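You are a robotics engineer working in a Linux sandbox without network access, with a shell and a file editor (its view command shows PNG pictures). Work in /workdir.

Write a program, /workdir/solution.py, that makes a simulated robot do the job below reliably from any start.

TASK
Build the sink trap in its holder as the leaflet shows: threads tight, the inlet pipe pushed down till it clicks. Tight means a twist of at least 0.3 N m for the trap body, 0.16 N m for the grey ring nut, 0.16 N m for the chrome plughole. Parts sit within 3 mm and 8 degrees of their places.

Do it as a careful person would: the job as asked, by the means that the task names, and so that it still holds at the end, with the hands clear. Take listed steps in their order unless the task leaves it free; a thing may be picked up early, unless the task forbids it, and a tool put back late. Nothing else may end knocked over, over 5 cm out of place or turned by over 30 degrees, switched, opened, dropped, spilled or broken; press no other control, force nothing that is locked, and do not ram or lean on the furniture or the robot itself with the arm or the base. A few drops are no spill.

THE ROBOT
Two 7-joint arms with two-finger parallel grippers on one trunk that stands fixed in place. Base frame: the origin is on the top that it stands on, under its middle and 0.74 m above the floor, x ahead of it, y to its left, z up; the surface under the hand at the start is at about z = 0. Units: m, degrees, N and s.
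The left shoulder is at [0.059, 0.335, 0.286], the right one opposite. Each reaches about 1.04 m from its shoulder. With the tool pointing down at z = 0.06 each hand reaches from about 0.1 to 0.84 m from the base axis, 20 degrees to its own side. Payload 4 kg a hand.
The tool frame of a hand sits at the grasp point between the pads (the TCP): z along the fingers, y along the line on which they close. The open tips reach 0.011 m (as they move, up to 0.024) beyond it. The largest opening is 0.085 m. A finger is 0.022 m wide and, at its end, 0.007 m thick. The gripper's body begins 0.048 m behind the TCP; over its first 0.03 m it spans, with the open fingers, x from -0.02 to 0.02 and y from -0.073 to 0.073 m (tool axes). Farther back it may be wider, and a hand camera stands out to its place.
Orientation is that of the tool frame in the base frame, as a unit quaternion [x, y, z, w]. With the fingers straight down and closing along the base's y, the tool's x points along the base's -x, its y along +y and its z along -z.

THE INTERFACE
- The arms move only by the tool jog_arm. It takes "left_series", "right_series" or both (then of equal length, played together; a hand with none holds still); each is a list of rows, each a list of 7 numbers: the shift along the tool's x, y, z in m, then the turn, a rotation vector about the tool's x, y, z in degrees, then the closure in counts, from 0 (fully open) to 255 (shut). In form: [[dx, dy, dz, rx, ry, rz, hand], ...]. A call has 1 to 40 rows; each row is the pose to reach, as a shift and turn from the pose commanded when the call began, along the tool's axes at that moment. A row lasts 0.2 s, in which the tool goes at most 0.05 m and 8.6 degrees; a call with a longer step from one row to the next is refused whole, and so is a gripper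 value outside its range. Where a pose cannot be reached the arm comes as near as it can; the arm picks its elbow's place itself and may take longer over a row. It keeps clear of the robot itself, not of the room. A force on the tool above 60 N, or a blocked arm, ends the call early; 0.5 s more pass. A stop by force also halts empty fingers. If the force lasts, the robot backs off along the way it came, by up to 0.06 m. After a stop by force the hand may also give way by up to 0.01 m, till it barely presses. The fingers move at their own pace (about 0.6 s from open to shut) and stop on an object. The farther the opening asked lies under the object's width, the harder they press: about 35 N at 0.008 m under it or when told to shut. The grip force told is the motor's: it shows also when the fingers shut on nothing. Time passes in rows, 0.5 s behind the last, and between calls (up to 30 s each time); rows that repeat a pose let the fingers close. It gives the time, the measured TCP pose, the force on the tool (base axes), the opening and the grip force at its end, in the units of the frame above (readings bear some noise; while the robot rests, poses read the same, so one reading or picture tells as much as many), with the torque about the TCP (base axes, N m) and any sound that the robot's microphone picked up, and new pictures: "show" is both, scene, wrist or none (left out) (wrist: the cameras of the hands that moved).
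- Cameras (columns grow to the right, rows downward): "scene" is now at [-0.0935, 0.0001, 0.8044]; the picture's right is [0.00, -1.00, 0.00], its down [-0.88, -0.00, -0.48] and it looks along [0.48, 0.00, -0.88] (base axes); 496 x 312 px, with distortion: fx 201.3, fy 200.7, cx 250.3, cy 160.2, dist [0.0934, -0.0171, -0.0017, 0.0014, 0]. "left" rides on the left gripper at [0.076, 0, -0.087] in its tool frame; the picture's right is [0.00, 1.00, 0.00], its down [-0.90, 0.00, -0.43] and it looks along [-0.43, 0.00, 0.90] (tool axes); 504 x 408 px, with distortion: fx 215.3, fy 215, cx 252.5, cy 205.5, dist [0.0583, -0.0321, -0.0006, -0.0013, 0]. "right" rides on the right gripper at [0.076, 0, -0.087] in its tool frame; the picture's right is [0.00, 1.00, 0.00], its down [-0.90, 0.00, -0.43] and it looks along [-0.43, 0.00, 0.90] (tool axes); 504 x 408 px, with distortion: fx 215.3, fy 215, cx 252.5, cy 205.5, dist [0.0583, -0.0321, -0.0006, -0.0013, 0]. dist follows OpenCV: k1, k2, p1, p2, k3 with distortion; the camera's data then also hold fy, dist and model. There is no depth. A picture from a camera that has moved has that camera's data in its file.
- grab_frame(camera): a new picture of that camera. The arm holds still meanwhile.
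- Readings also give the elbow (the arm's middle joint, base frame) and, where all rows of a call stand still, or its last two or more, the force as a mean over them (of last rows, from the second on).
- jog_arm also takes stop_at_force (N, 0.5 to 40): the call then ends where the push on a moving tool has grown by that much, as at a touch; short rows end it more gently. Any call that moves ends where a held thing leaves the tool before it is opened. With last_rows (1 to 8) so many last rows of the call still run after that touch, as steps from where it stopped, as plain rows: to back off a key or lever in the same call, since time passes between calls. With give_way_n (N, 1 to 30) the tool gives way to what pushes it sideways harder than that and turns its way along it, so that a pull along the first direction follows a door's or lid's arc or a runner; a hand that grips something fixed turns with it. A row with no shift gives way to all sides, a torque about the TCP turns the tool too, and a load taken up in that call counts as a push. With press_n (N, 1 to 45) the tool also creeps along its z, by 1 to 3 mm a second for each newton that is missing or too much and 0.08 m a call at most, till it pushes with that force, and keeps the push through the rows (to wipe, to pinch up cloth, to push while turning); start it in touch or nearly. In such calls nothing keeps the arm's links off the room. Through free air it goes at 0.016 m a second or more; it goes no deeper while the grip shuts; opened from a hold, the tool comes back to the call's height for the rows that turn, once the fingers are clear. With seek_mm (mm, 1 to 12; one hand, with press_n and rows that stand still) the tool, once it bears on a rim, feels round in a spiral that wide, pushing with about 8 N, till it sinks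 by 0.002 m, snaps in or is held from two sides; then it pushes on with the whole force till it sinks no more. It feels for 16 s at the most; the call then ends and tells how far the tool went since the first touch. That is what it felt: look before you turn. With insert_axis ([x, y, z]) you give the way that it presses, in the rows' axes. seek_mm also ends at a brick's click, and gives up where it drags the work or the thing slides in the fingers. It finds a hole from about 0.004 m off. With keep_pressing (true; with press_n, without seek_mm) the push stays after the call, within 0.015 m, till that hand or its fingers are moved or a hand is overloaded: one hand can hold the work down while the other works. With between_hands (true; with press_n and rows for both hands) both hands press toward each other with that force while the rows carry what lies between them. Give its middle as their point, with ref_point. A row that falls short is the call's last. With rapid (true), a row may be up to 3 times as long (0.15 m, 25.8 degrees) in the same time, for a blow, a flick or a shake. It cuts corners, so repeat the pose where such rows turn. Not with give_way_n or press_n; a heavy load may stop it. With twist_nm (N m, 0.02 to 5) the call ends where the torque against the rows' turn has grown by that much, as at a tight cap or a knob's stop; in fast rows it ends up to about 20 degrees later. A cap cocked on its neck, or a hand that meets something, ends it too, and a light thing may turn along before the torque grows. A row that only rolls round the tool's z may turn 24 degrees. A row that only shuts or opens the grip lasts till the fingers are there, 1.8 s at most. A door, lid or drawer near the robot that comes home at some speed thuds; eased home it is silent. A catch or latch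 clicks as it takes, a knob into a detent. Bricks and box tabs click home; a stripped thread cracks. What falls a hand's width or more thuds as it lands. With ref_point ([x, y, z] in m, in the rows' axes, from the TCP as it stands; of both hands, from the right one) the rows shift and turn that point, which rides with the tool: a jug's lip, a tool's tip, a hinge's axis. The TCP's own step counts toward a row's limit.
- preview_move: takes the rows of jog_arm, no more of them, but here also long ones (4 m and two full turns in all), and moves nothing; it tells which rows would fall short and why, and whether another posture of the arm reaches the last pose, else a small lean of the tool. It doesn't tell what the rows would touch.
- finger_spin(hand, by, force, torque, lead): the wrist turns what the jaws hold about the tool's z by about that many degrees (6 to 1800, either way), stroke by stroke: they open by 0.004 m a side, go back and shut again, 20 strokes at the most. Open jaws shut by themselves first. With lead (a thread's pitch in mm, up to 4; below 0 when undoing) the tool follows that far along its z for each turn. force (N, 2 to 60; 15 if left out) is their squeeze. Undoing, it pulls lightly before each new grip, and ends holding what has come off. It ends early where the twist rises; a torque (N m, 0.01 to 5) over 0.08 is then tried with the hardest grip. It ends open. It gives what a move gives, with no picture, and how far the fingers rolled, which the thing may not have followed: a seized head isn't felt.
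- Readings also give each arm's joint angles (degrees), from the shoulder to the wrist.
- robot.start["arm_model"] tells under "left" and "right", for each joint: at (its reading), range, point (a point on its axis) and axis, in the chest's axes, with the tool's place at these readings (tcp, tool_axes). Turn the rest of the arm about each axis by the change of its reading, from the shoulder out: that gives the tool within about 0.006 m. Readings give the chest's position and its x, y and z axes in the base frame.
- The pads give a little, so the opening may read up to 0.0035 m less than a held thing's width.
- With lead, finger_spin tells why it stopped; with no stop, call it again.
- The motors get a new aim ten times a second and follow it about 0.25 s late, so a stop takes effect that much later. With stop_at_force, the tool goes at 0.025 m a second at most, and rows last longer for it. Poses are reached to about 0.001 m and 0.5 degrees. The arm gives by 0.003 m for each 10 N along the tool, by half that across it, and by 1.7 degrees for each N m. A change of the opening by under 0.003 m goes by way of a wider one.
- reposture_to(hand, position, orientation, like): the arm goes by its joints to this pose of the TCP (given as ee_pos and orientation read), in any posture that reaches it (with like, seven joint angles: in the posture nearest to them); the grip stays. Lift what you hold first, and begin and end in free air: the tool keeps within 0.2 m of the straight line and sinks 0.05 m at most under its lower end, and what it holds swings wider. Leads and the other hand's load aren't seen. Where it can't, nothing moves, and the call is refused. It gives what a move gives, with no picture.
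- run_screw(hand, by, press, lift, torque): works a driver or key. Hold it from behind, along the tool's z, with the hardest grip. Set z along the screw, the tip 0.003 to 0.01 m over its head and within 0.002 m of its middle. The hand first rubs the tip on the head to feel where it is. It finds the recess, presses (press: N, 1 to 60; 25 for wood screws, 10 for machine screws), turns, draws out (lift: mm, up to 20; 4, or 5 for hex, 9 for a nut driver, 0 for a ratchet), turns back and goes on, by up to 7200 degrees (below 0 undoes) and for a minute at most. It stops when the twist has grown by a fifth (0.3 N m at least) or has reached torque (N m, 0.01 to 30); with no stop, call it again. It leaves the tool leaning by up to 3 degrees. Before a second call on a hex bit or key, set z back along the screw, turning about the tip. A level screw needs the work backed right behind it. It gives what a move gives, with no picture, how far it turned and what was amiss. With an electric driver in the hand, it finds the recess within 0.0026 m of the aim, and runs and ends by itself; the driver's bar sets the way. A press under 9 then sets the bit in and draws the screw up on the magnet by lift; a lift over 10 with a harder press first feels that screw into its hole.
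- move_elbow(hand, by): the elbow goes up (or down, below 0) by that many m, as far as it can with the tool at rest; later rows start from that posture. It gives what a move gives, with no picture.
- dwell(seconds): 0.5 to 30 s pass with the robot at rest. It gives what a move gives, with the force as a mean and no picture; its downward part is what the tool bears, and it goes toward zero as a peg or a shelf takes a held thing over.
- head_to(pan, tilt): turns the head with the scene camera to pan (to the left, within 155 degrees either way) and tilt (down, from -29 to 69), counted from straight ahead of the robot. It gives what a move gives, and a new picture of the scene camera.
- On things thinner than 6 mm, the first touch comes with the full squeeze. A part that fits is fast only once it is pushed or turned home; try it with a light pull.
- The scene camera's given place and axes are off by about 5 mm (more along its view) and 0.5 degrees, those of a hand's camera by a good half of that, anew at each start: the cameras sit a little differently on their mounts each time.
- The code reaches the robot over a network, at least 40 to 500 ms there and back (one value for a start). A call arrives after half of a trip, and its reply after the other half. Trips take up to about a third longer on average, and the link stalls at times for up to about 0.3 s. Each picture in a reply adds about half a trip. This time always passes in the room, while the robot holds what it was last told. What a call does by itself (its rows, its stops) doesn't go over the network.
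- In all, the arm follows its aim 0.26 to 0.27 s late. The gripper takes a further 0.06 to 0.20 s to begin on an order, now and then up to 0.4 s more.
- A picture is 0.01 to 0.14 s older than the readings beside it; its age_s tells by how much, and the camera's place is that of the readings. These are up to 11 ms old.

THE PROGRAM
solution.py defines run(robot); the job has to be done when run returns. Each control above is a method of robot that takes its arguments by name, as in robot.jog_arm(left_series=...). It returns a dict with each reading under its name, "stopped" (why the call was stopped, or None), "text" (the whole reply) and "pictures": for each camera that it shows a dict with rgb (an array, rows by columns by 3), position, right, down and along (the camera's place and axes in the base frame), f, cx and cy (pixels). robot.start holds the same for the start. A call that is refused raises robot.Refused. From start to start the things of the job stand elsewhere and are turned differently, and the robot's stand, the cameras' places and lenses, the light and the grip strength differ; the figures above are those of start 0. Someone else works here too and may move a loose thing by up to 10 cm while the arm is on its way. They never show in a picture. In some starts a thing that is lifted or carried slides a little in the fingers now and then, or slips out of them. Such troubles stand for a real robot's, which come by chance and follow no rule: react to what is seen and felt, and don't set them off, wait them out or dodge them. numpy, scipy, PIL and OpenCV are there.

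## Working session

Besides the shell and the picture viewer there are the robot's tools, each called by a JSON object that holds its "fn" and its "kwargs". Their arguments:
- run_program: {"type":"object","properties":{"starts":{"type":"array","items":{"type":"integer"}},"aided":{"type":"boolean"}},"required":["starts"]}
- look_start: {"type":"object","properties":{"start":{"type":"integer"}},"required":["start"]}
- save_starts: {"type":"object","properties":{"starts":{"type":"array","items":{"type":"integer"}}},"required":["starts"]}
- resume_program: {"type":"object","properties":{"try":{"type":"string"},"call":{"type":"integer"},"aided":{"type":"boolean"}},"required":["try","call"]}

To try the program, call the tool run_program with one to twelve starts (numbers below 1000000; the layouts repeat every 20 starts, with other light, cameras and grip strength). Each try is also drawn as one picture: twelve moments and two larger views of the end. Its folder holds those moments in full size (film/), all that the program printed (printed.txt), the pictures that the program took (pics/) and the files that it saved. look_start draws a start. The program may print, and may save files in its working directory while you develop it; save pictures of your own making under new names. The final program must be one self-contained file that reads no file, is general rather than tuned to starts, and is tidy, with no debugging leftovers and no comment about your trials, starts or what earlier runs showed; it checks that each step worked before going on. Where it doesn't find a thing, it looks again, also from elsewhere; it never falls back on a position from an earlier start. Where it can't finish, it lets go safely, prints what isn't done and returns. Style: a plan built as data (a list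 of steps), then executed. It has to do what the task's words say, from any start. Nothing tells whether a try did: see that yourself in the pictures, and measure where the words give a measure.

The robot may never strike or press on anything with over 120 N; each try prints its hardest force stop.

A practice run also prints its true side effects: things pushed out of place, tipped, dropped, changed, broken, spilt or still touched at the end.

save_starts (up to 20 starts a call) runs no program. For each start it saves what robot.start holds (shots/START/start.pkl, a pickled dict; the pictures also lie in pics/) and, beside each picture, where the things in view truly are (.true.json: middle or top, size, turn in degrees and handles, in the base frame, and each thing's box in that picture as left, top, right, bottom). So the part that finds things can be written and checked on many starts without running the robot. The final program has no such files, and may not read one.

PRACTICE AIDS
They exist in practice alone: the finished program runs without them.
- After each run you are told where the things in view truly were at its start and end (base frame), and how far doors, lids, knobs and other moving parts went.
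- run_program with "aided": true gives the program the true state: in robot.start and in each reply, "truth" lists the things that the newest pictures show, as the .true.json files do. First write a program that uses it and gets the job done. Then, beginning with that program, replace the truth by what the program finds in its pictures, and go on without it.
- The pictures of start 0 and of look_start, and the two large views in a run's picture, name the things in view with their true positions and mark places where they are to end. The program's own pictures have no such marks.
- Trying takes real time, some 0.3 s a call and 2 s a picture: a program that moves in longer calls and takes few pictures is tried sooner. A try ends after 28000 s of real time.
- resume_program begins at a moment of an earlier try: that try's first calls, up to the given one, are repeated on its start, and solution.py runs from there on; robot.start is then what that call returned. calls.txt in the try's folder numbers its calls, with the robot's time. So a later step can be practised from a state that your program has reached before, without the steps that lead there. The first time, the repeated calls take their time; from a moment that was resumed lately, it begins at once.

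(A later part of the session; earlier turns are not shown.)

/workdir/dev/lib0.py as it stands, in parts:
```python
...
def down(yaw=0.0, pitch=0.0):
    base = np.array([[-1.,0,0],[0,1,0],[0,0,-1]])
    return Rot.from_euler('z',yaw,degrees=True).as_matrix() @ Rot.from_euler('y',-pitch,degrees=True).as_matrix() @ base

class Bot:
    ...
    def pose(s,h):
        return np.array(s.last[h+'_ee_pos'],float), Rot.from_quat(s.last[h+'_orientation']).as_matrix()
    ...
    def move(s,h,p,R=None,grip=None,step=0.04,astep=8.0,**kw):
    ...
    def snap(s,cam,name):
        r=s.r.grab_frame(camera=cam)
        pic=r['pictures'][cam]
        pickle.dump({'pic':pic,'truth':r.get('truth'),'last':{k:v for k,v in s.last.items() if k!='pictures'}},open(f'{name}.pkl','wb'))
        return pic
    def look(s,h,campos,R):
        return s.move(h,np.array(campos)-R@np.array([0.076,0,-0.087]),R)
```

{"fn": "run_program", "kwargs": {"starts": [0], "aided": true}}

```text
start 0: the program ran to its end; ended at 30 s after 21 calls; force stops 0; side effects: none; picture: runs/003_start0/film.png
truly, at the start (base frame, m): trap bottom middle [0.401, 0.115, 0.026], turned -4.0 degrees; black sealing ring middle [0.26, 0.038, 0.012], turned -116.0 degrees; red seal middle [0.243, 0.147, 0.006], turned -42.0 degrees; blue stopper middle [0.349, -0.192, 0.014], turned 151.0 degrees; trap body middle [0.488, 0.224, 0.036], turned -7.0 degrees; grey ring nut middle [0.272, -0.132, 0.009], turned -175.0 degrees; inlet pipe middle [0.179, -0.251, 0.036], turned 103.0 degrees; chrome plughole middle [0.268, -0.226, 0.014], turned -169.0 degrees; trap leaflet middle [0.593, -0.127, 0.133], turned -93.0 degrees; red scrap tray middle [0.298, 0.36, 0.009], turned -90.0 degrees;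 seal rest middle [0.26, 0.038, 0.005], turned -116.0 degrees; cross handle middle [0.368, 0.54, 0.142], turned -90.0 degrees; brass tap head middle [0.368, 0.54, 0.111], turned -90.0 degrees; tap leaflet middle [0.631, 0.52, 0.133], turned -90.0 degrees
truly, at the end (base frame, m): trap bottom middle [0.401, 0.115, 0.026], turned -4.0 degrees; black sealing ring middle [0.26, 0.038, 0.012], turned -116.0 degrees; red seal middle [0.243, 0.147, 0.006], turned -42.0 degrees; blue stopper middle [0.349, -0.192, 0.014], turned 151.0 degrees; trap body middle [0.488, 0.224, 0.036], turned -7.0 degrees; grey ring nut middle [0.272, -0.132, 0.009], turned -175.0 degrees; inlet pipe middle [0.179, -0.251, 0.036], turned 103.0 degrees; chrome plughole middle [0.268, -0.226, 0.014], turned -169.0 degrees; cross handle middle [0.368, 0.54, 0.142], turned -90.0 degrees; brass tap head middle [0.368, 0.54, 0.111], turned -90.0 degrees; red scrap tray middle [0.298, 0.36, 0.009], turned -90.0 degrees; trap leaflet middle [0.593, -0.127, 0.133], turned -93.0 degrees; seal rest middle [0.26, 0.038, 0.005], turned -116.0 degrees; tap leaflet middle [0.631, 0.52, 0.133], turned -90.0 degrees
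T [-0.01, 0.01, 0.02] gap 0.0854 0.0 J [-0.7, 9.8, -47.5, 116.3, 42.7, 42.9, 106.4] stop None
      right joints allow a turn about the tool's z of: [290.0, -90.0]
move right t 10.4 p [0.5495, -0.2592, 0.2342] q [0.0, 0.966, 0.001, 0.26] F [0.3, 0.8, 0.3] T [0.01, 0.02, -0.02] gap 0.0854 0.1 J [-21.8, 17.7, -41.8, 114.1, 42.6, 29.1, 130.9] stop None
      right joints allow a turn about the tool's z of: [360.0, -70.0]
move right t 13.0 p [0.55, -0.1702, 0.2319] q [-0.002, 0.966, -0.002, 0.26] F [1.2, 0.2, 0.7] T [0.0, -0.02, 0.01] gap 0.0854 0.1 J [-3.4, 21.0, -37.7, 109.4, 49.9, 36.4, 113.9] stop None
      right joints allow a turn about the tool's z of: [360.0, -70.0]
move right t 14.9 p [0.5495, -0.0801, 0.2324] q [0.0, 0.966, -0.001, 0.258] F [-0.3, -0.5, -0.6] T [0.03, -0.02, -0.02] gap 0.0854 0.1 J [11.1, 26.6, -36.3, 100.9, 52.7, 45.5, 104.0] stop None
      right joints allow a turn about the tool's z of: [360.0, -80.0]
move right t 16.7 p [0.549, 0.0103, 0.2339] q [0.0, 0.966, -0.001, 0.257] F [0.1, 0.0, 0.2] T [-0.01, 0.01, 0.01] gap 0.0854 0.1 J [23.4, 33.6, -35.2, 89.1, 53.9, 54.5, 99.3] stop None
      right joints allow a turn about the tool's z of: [360.0, -80.0]
move right t 20.3 p [0.5199, -0.2602, 0.1603] q [0.0, 0.966, 0.004, 0.259] F [-0.4, -0.2, -0.6] T [0.04, 0.01, -0.03] gap 0.0854 0.1 J [-7.3, 20.4, -24.5, 125.9, 70.0, 15.7, 100.9] stop None
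      right joints allow a turn about the tool's z of: [360.0, -80.0]
move right t 23.0 p [0.5189, -0.1715, 0.1627] q [0.001, 0.966, 0.0, 0.259] F [-0.1, -0.3, -0.2] T [0.03, 0.0, -0.03] gap 0.0854 0.0 J [7.0, 23.6, -26.6, 120.5, 68.5, 26.4, 90.6] stop None
      right joints allow a turn about the tool's z of: [360.0, -90.0]
move right t 24.8 p [0.5191, -0.0789, 0.1618] q [0.002, 0.966, -0.001, 0.259] F [0.4, -0.5, -0.1] T [-0.05, -0.01, -0.02] gap 0.0854 0.0 J [18.9, 29.4, -28.6, 111.1, 65.3, 36.9, 85.6] stop None
      right joints allow a turn about the tool's z of: [360.0, -90.0]
move right t 26.9 p [0.5193, 0.01, 0.1638] q [0.001, 0.966, -0.001, 0.259] F [-0.7, -0.9, 0.3] T [0.02, 0.02, -0.03] gap 0.0854 0.1 J [28.5, 35.9, -29.9, 99.2, 62.1, 46.2, 85.0] stop None
      right joints allow a turn about the tool's z of: [360.0, -90.0]
move right t 29.6 p [0.3304, -0.1308, 0.2485] q [-0.002, 1.0, 0.0, 0.002] F [-1.2, 0.4, 0.0] T [-0.05, -0.02, -0.02] gap 0.0854 0.0 J [-9.9, 14.4, -55.9, 108.5, 13.4, 63.8, 129.1] stop None
      right joints allow a turn about the tool's z of: [320.0, -110.0]
```

```bash
cd /workdir; ls runs/003_start0 runs/003_start0/pics; cat runs/003_start0/calls.txt | head -30; python3 - <<'E'
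import pickle,cv2,numpy as np
ims=[pickle.load(open(f'/workdir/runs/003_start0/a{k}.pkl','rb'))['pic']['rgb'][::-1,::-1,::-1] for k in range(9)]
cv2.imwrite('/workdir/pics/l0.png',cv2.resize(ims[0],None,fx=3,fy=3,interpolation=cv2.INTER_CUBIC))
cv2.imwrite('/workdir/pics/l1.png',np.vstack([np.hstack(ims[4:0:-1]),np.hstack(ims[8:4:-1])]))
E
```

```text
runs/003_start0:
a0.pkl
a1.pkl
a2.pkl
a3.pkl
a4.pkl
a5.pkl
a6.pkl
a7.pkl
a8.pkl
calls.txt
film
film.png
pics
printed.txt
solution.py

runs/003_start0/pics:
000_left.json
000_left.png
000_right.json
000_right.png
000_scene.json
000_scene.png
005_right.json
005_right.png
007_right.json
007_right.png
010_right.json
010_right.png
012_right.json
012_right.png
014_right.json
014_right.png
017_right.json
017_right.png
019_right.json
019_right.png
021_right.json
021_right.png
024_right.json
024_right.png
1 3.8 s jog_arm
2 5.8 s jog_arm
3 7.4 s jog_arm
4 7.7 s grab_frame
5 10.4 s jog_arm
6 10.7 s grab_frame
7 13.0 s jog_arm
8 13.3 s grab_frame
9 14.9 s jog_arm
10 15.2 s grab_frame
11 16.7 s jog_arm
12 17.0 s grab_frame
13 20.3 s jog_arm
14 20.7 s grab_frame
15 23.0 s jog_arm
16 23.3 s grab_frame
17 24.8 s jog_arm
18 25.1 s grab_frame
19 26.9 s jog_arm
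20 27.2 s grab_frame
21 29.6 s jog_arm
```

View /workdir/pics/l0.png

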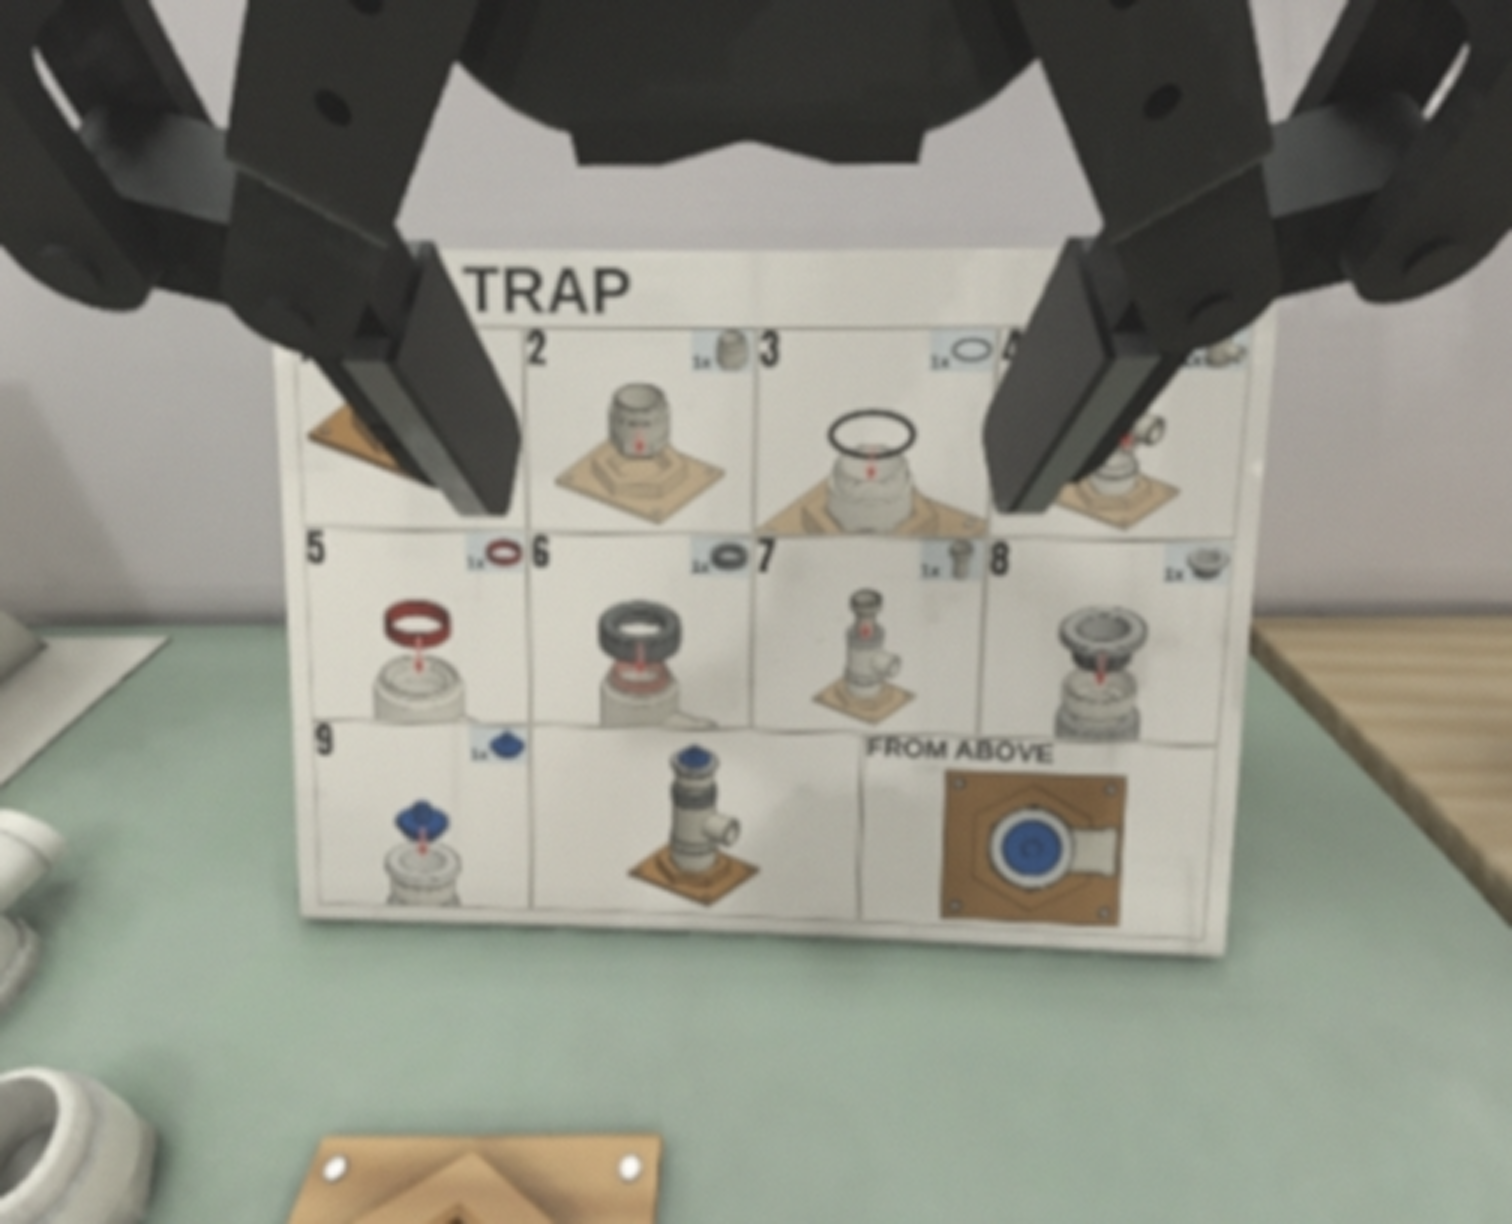

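View /workdir/pics/l1.png

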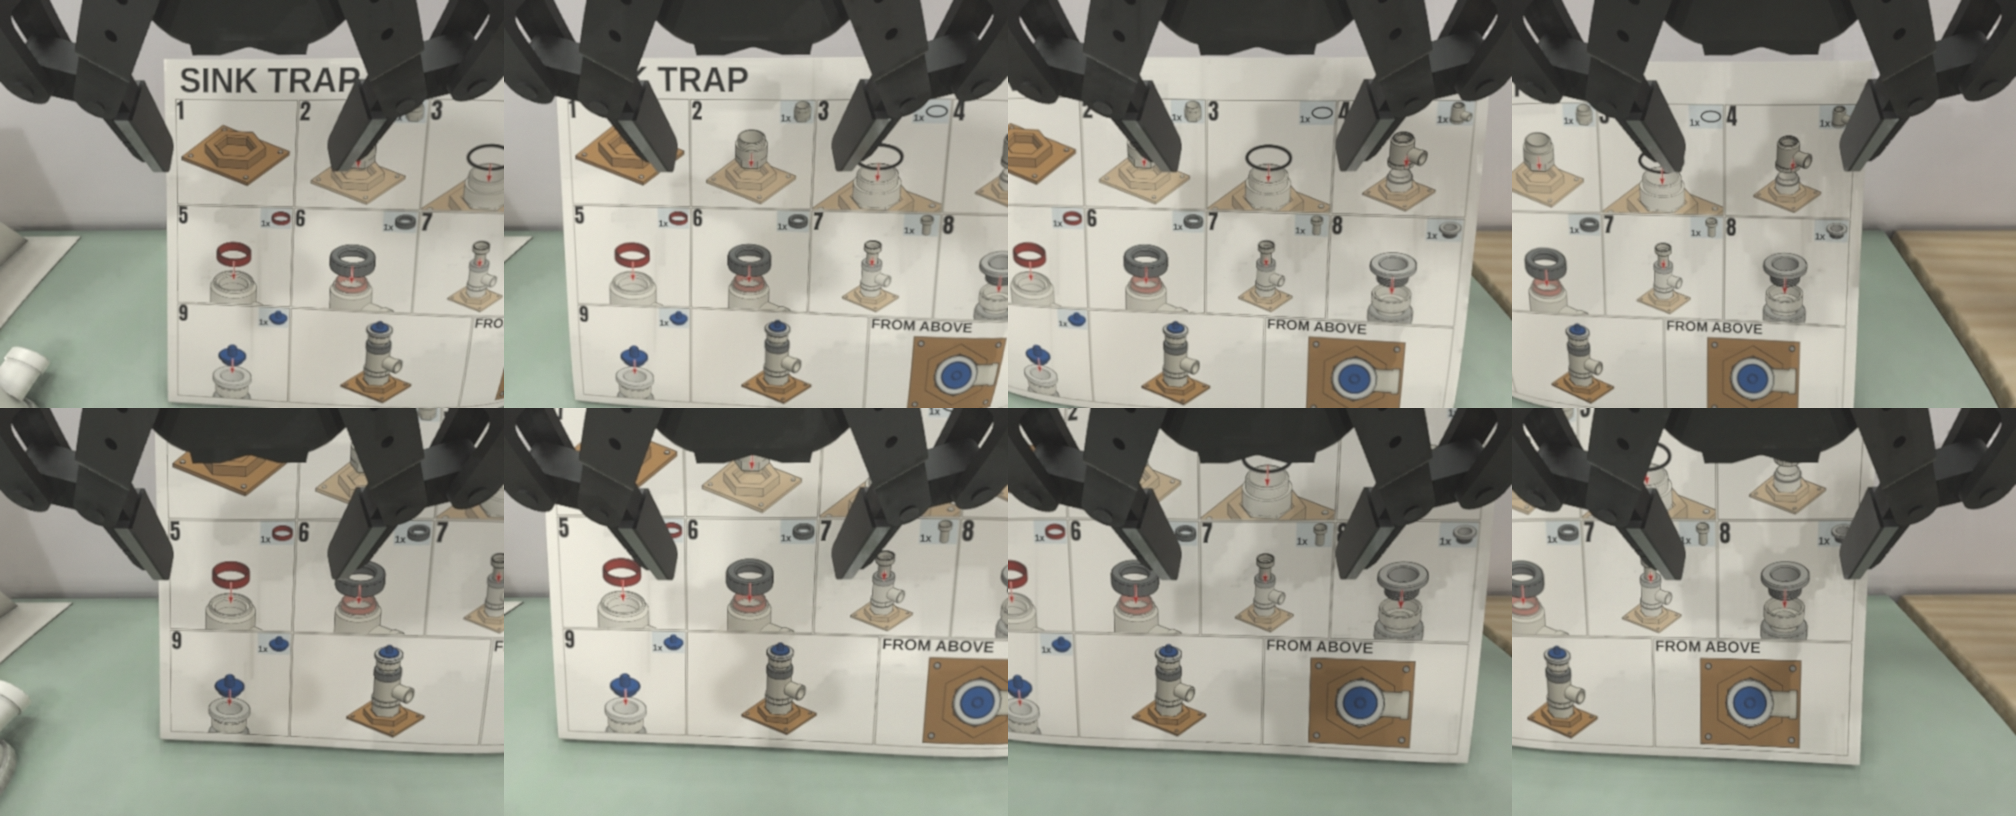

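```bash
cd /workdir; cat > dev/e2.py <<'E'
def run(robot):
    b=Bot(robot)
    T={t['name']:t for t in robot.start['truth']}
    P={n:np.array(t['centre']) for n,t in T.items()}
    P['holder']=np.array([0.355,-0.03,0.01])
    b.move('left',[0.35,0.40,0.3],down())
    def views(h,n,yaw,obl=True):
        p=P[n]; top=2*p[2]
        # top view
        R=down(yaw,-10)
        b.move(h,[*b.pose(h)[0][:2],0.2])
        b.look(h,[p[0],p[1],0.28],R)
        b.look(h,[p[0],p[1],max(top+0.11,0.19)],R); b.snap(h,n.replace(' ','_')+'_top')
        if obl:
            R=down(yaw,35)
            d=down(yaw,52)[:,2]
            b.look(h,p-d*0.22,R)
            b.look(h,p-d*0.135,R); b.snap(h,n.replace(' ','_')+'_obl')
            b.look(h,p-d*0.22,R)
    views('right','holder',0)
    views('right','blue stopper',60)
    views('right','grey ring nut',0,False)
    views('right','chrome plughole',60)
    views('right','inlet pipe',60)
    b.move('right',[0.35,-0.35,0.25],down())
    views('left','black sealing ring',-40)
    views('left','red seal',-40)
    views('left','trap bottom',-20)
    views('left','trap body',-70)
    b.move('left',[0.35,0.3,0.25],down())
E
cat dev/lib0.py dev/e2.py > solution.py
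```

```text
(no output)
```

{"fn": "run_program", "kwargs": {"starts": [0], "aided": true}}

```text
start 0: the program ran to its end; ended at 99 s after 71 calls; force stops 0; side effects: none; picture: runs/004_start0/film.png
truly, at the start (base frame, m): trap bottom middle [0.401, 0.115, 0.026], turned -4.0 degrees; black sealing ring middle [0.26, 0.038, 0.012], turned -116.0 degrees; red seal middle [0.243, 0.147, 0.006], turned -42.0 degrees; blue stopper middle [0.349, -0.192, 0.014], turned 151.0 degrees; trap body middle [0.488, 0.224, 0.036], turned -7.0 degrees; grey ring nut middle [0.272, -0.132, 0.009], turned -175.0 degrees; inlet pipe middle [0.179, -0.251, 0.036], turned 103.0 degrees; chrome plughole middle [0.268, -0.226, 0.014], turned -169.0 degrees; trap leaflet middle [0.593, -0.127, 0.133], turned -93.0 degrees; red scrap tray middle [0.298, 0.36, 0.009], turned -90.0 degrees; seal rest middle [0.26, 0.038, 0.005], turned -116.0 degrees; cross handle middle [0.368, 0.54, 0.142], turned -90.0 degrees; brass tap head middle [0.368, 0.54, 0.111], turned -90.0 degrees; tap leaflet middle [0.631, 0.52, 0.133], turned -90.0 degrees
truly, at the end (base frame, m): trap bottom middle [0.401, 0.115, 0.026], turned -4.0 degrees; black sealing ring middle [0.26, 0.038, 0.012], turned -116.0 degrees; red seal middle [0.243, 0.147, 0.006], turned -42.0 degrees; blue stopper middle [0.349, -0.192, 0.014], turned 151.0 degrees; trap body middle [0.488, 0.224, 0.036], turned -7.0 degrees; grey ring nut middle [0.272, -0.132, 0.009], turned -175.0 degrees; inlet pipe middle [0.179, -0.251, 0.036], turned 103.0 degrees; chrome plughole middle [0.268, -0.226, 0.014], turned -169.0 degrees; red scrap tray middle [0.298, 0.36, 0.009], turned -90.0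 degrees; cross handle middle [0.368, 0.54, 0.142], turned -91.0 degrees; brass tap head middle [0.368, 0.54, 0.111], turned -90.0 degrees; pale dowel middle [0.258, -0.568, 0.049], turned -90.0 degrees; pale dowel middle [0.208, -0.568, 0.049], turned -90.0 degrees; dark peg middle [0.258, -0.618, 0.065], turned -90.0 degrees; pale dowel middle [0.158, -0.568, 0.049], turned -90.0 degrees; pale dowel middle [0.208, -0.618, 0.049], turned -90.0 degrees
op stopped in row 6 (left hand): the arm was blocked (upper arm on something outside); the commanded pose is now the measured one
      left hand out of reach, approached as far as the arm can: row 5 (row 5: joint 6, 7 at its end (1 is at the shoulder); short by 0.004 m and 1.0 degrees) / left joints allow a turn about the tool's z of: [0.0, -360.0] / the left upper arm leant on something, up to 27 N / stops so far: 1 / stopped in row 6 (left hand): the arm was blocked (upper arm on something outside); the commanded pose is now the measured one
move left t 94.0 p [0.4824, 0.2658, 0.1431] q [0.555, 0.805, -0.1, 0.183] F [0.1, -0.5, 0.6] T [0.0, -0.02, -0.01] gap 0.085 0.0 J [-38.2, 101.6, -132.6, 115.9, 87.1, 109.7, 175.7] stop stopped in row 1 (left hand): the arm was blocked (upper arm on something outside); the commanded pose is now the measured one
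      left hand out of reach, approached as far as the arm can: row 1 (row 1: joint 6, 7 at its end (1 is at the shoulder); short by 0.02 m and 4.0 degrees) / left joints allow a turn about the tool's z of: [0.0, -360.0] / the left upper arm leant on something, up to 44 N / hardest press of base, trunk or arm so far: 42 N / stops so far: 2 / stopped in row 1 (left hand): the arm was blocked (upper arm on something outside); the commanded pose is now the measured one
move left t 95.5 p [0.4847, 0.2789, 0.1525] q [0.55, 0.808, -0.087, 0.194] F [0.2, -1.8, -0.4] T [0.02, -0.01, 0.03] gap 0.085 0.1 J [-38.4, 101.7, -135.4, 116.6, 87.7, 112.1, 175.6] stop stopped in row 2 (left hand): the arm was blocked (upper arm on something outside); the commanded pose is now the measured one
      left hand out of reach, approached as far as the arm can: row 1 (row 1: joint 6, 7 at its end (1 is at the shoulder); short by 0.006 m and 4.0 degrees) / left joints allow a turn about the tool's z of: [0.0, -350.0] / the left upper arm leant on something, up to 55 N / hardest press of base, trunk or arm so far: 54 N / stops so far: 3 / stopped in row 2 (left hand): the arm was blocked (upper arm on something outside); the commanded pose is now the measured one
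move left t 98.4 p [0.3495, 0.2992, 0.2496] q [-0.003, 1.0, 0.001, 0.0] F [1.1, 0.2, -1.0] T [-0.01, -0.01, 0.03] gap 0.085 0.1 J [-48.6, 57.2, -116.5, 114.7, 49.2, 96.7, 103.2] stop None
      left joints allow a turn about the tool's z of: [90.0, -340.0] / the left upper arm leant on something, up to 14 N / hardest press of base, trunk or arm so far: 54 N / stops so far: 3
```

```bash
cd /workdir; cat > dev/util.py <<'E'
import pickle,cv2,numpy as np
def proj(pic,P):
    P=np.atleast_2d(P)-pic['position']
    x=P@pic['right']/(P@pic['along']); y=P@pic['down']/(P@pic['along'])
    k1,k2,p1,p2,k3=pic['dist']; r2=x*x+y*y; g=1+k1*r2+k2*r2*r2
    xd=x*g+2*p1*x*y+p2*(r2+2*x*x); yd=y*g+p1*(r2+2*y*y)+2*p2*x*y
    return np.stack([pic['f']*xd+pic['cx'],pic['fy']*yd+pic['cy']],1)
def crop(pic,P,half=60,scale=5,flip=True):
    u,v=proj(pic,P)[0]
    M=np.array([[1/scale,0,u-half],[0,1/scale,v-half]])
    im=cv2.warpAffine(pic['rgb'][:,:,::-1].copy(),M,(2*half*scale,2*half*scale),flags=cv2.INTER_CUBIC|cv2.WARP_INVERSE_MAP)
    return im[::-1,::-1].copy() if flip else im
def grid(ims,n):
    ims=list(ims)
    while len(ims)%n: ims.append(np.zeros_like(ims[0]))
    return np.vstack([np.hstack(ims[i:i+n]) for i in range(0,len(ims),n)])
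E
python3 - <<'E'
import sys; sys.path.insert(0,'/workdir/dev')
from util import *
import json,os
T={t['name']:np.array(t['centre']) for t in json.load(open('/workdir/shots/0/pics/000_scene.true.json'))['things']}
T['holder']=np.array([0.355,-0.03,0.01])
for v,half,sc in (('top',75,4),('obl',100,3)):
    ims=[]
    for n in ['holder','blue stopper','grey ring nut','chrome plughole','inlet pipe','black sealing ring','red seal','trap bottom','trap body']:
        f=f"/workdir/runs/004_start0/{n.replace(' ','_')}_{v}.pkl"
        if os.path.exists(f): ims.append(crop(pickle.load(open(f,'rb'))['pic'],T[n],half,sc))
    cv2.imwrite(f'/workdir/pics/p_{v}.png',grid(ims,3))
E
grep -n "leant\|reach" runs/004_start0/printed.txt | cut -c1-200
```

```text
22:      right hand out of reach, approached as far as the arm can: row 5 (row 5: joint 4 at its end (1 is at the shoulder); short by 0.006 m and 2.0 degrees) / right joints allow a turn about the too
24:      right hand out of reach, approached as far as the arm can: row 1 (row 1: joint 4 at its end (1 is at the shoulder); short by 0.028 m and 4.0 degrees) / right joints allow a turn about the too
26:      right hand out of reach, approached as far as the arm can: row 1 (row 1: joint 4 at its end (1 is at the shoulder); short by 0.013 m and 4.0 degrees) / right joints allow a turn about the too
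40:      right hand out of reach, approached as far as the arm can: row 3 (row 3: joint 4 at its end (1 is at the shoulder); short by 0.008 m and 3.0 degrees) / right joints allow a turn about the too
42:      right hand out of reach, approached as far as the arm can: row 1 (row 1: joint 4 at its end (1 is at the shoulder); short by 0.009 m and 6.0 degrees) / right joints allow a turn about the too
44:      right hand out of reach, approached as far as the arm can: row 1 (row 1: joint 4 at its end (1 is at the shoulder); short by 0.018 m and 6.0 degrees) / right joints allow a turn about the too
52:      right hand out of reach, approached as far as the arm can: row 1 (row 1: joint 4 at its end (1 is at the shoulder); short by 0.003 m and 1.0 degrees) / right joints allow a turn about the too
54:      right hand out of reach, approached as far as the arm can: row 1 (row 1: joint 4 at its end (1 is at the shoulder); short by 0.008 m and 7.0 degrees) / right joints allow a turn about the too
56:      right hand out of reach, approached as far as the arm can: row 1 (row 1: joint 4 at its end (1 is at the shoulder); short by 0.022 m and 8.0 degrees) / right joints allow a turn about the too
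66:      left hand out of reach, approached as far as the arm can: row 5 (row 5: joint 4 at its end (1 is at the shoulder); short by 0.011 m and 4.0 degrees) / left joints allow a turn about the tool'
68:      left hand out of reach, approached as far as the arm can: row 1 (row 1: joint 4 at its end (1 is at the shoulder); short by 0.028 m and 5.0 degrees) / left joints allow a turn about the tool'
70:      left hand out of reach, approached as far as the arm can: row 1 (row 1: joint 4 at its end (1 is at the shoulder); short by 0.016 m and 6.0 degrees) / left joints allow a turn about the tool'
78:      left hand out of reach, approached as far as the arm can: row 3 (row 3: joint 4 at its end (1 is at the shoulder); short by 0.004 m and 1.0 degrees) / left joints allow a turn about the tool'
80:      left hand out of reach, approached as far as the arm can: row 1 (row 1: joint 4 at its end (1 is at the shoulder); short by 0.013 m and 8.0 degrees) / left joints allow a turn about the tool'
82:      left hand out of reach, approached as far as the arm can: row 1 (row 1: joint 4 at its end (1 is at the shoulder); short by 0.023 m and 8.0 degrees) / left joints allow a turn about the tool'
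90:      left hand out of reach, approached as far as the arm can: row 6 (row 6: joint 4 at its end (1 is at the shoulder); short by 0.013 m and 5.0 degrees) / left joints allow a turn about the tool'
94:      left hand out of reach, approached as far as the arm can: row 1 (row 1: joint 4 at its end (1 is at the shoulder); short by 0.01 m and 0.0 degrees) / left joints allow a turn about the tool's
102:      left hand out of reach, approached as far as the arm can: row 5 (row 5: joint 6, 7 at its end (1 is at the shoulder); short by 0.004 m and 1.0 degrees) / left joints allow a turn about the t
104:      left hand out of reach, approached as far as the arm can: row 1 (row 1: joint 6, 7 at its end (1 is at the shoulder); short by 0.02 m and 4.0 degrees) / left joints allow a turn about the to
106:      left hand out of reach, approached as far as the arm can: row 1 (row 1: joint 6, 7 at its end (1 is at the shoulder); short by 0.006 m and 4.0 degrees) / left joints allow a turn about the t
108:      left joints allow a turn about the tool's z of: [90.0, -340.0] / the left upper arm leant on something, up to 14 N / hardest press of base, trunk or arm so far: 54 N / stops so far: 3
```

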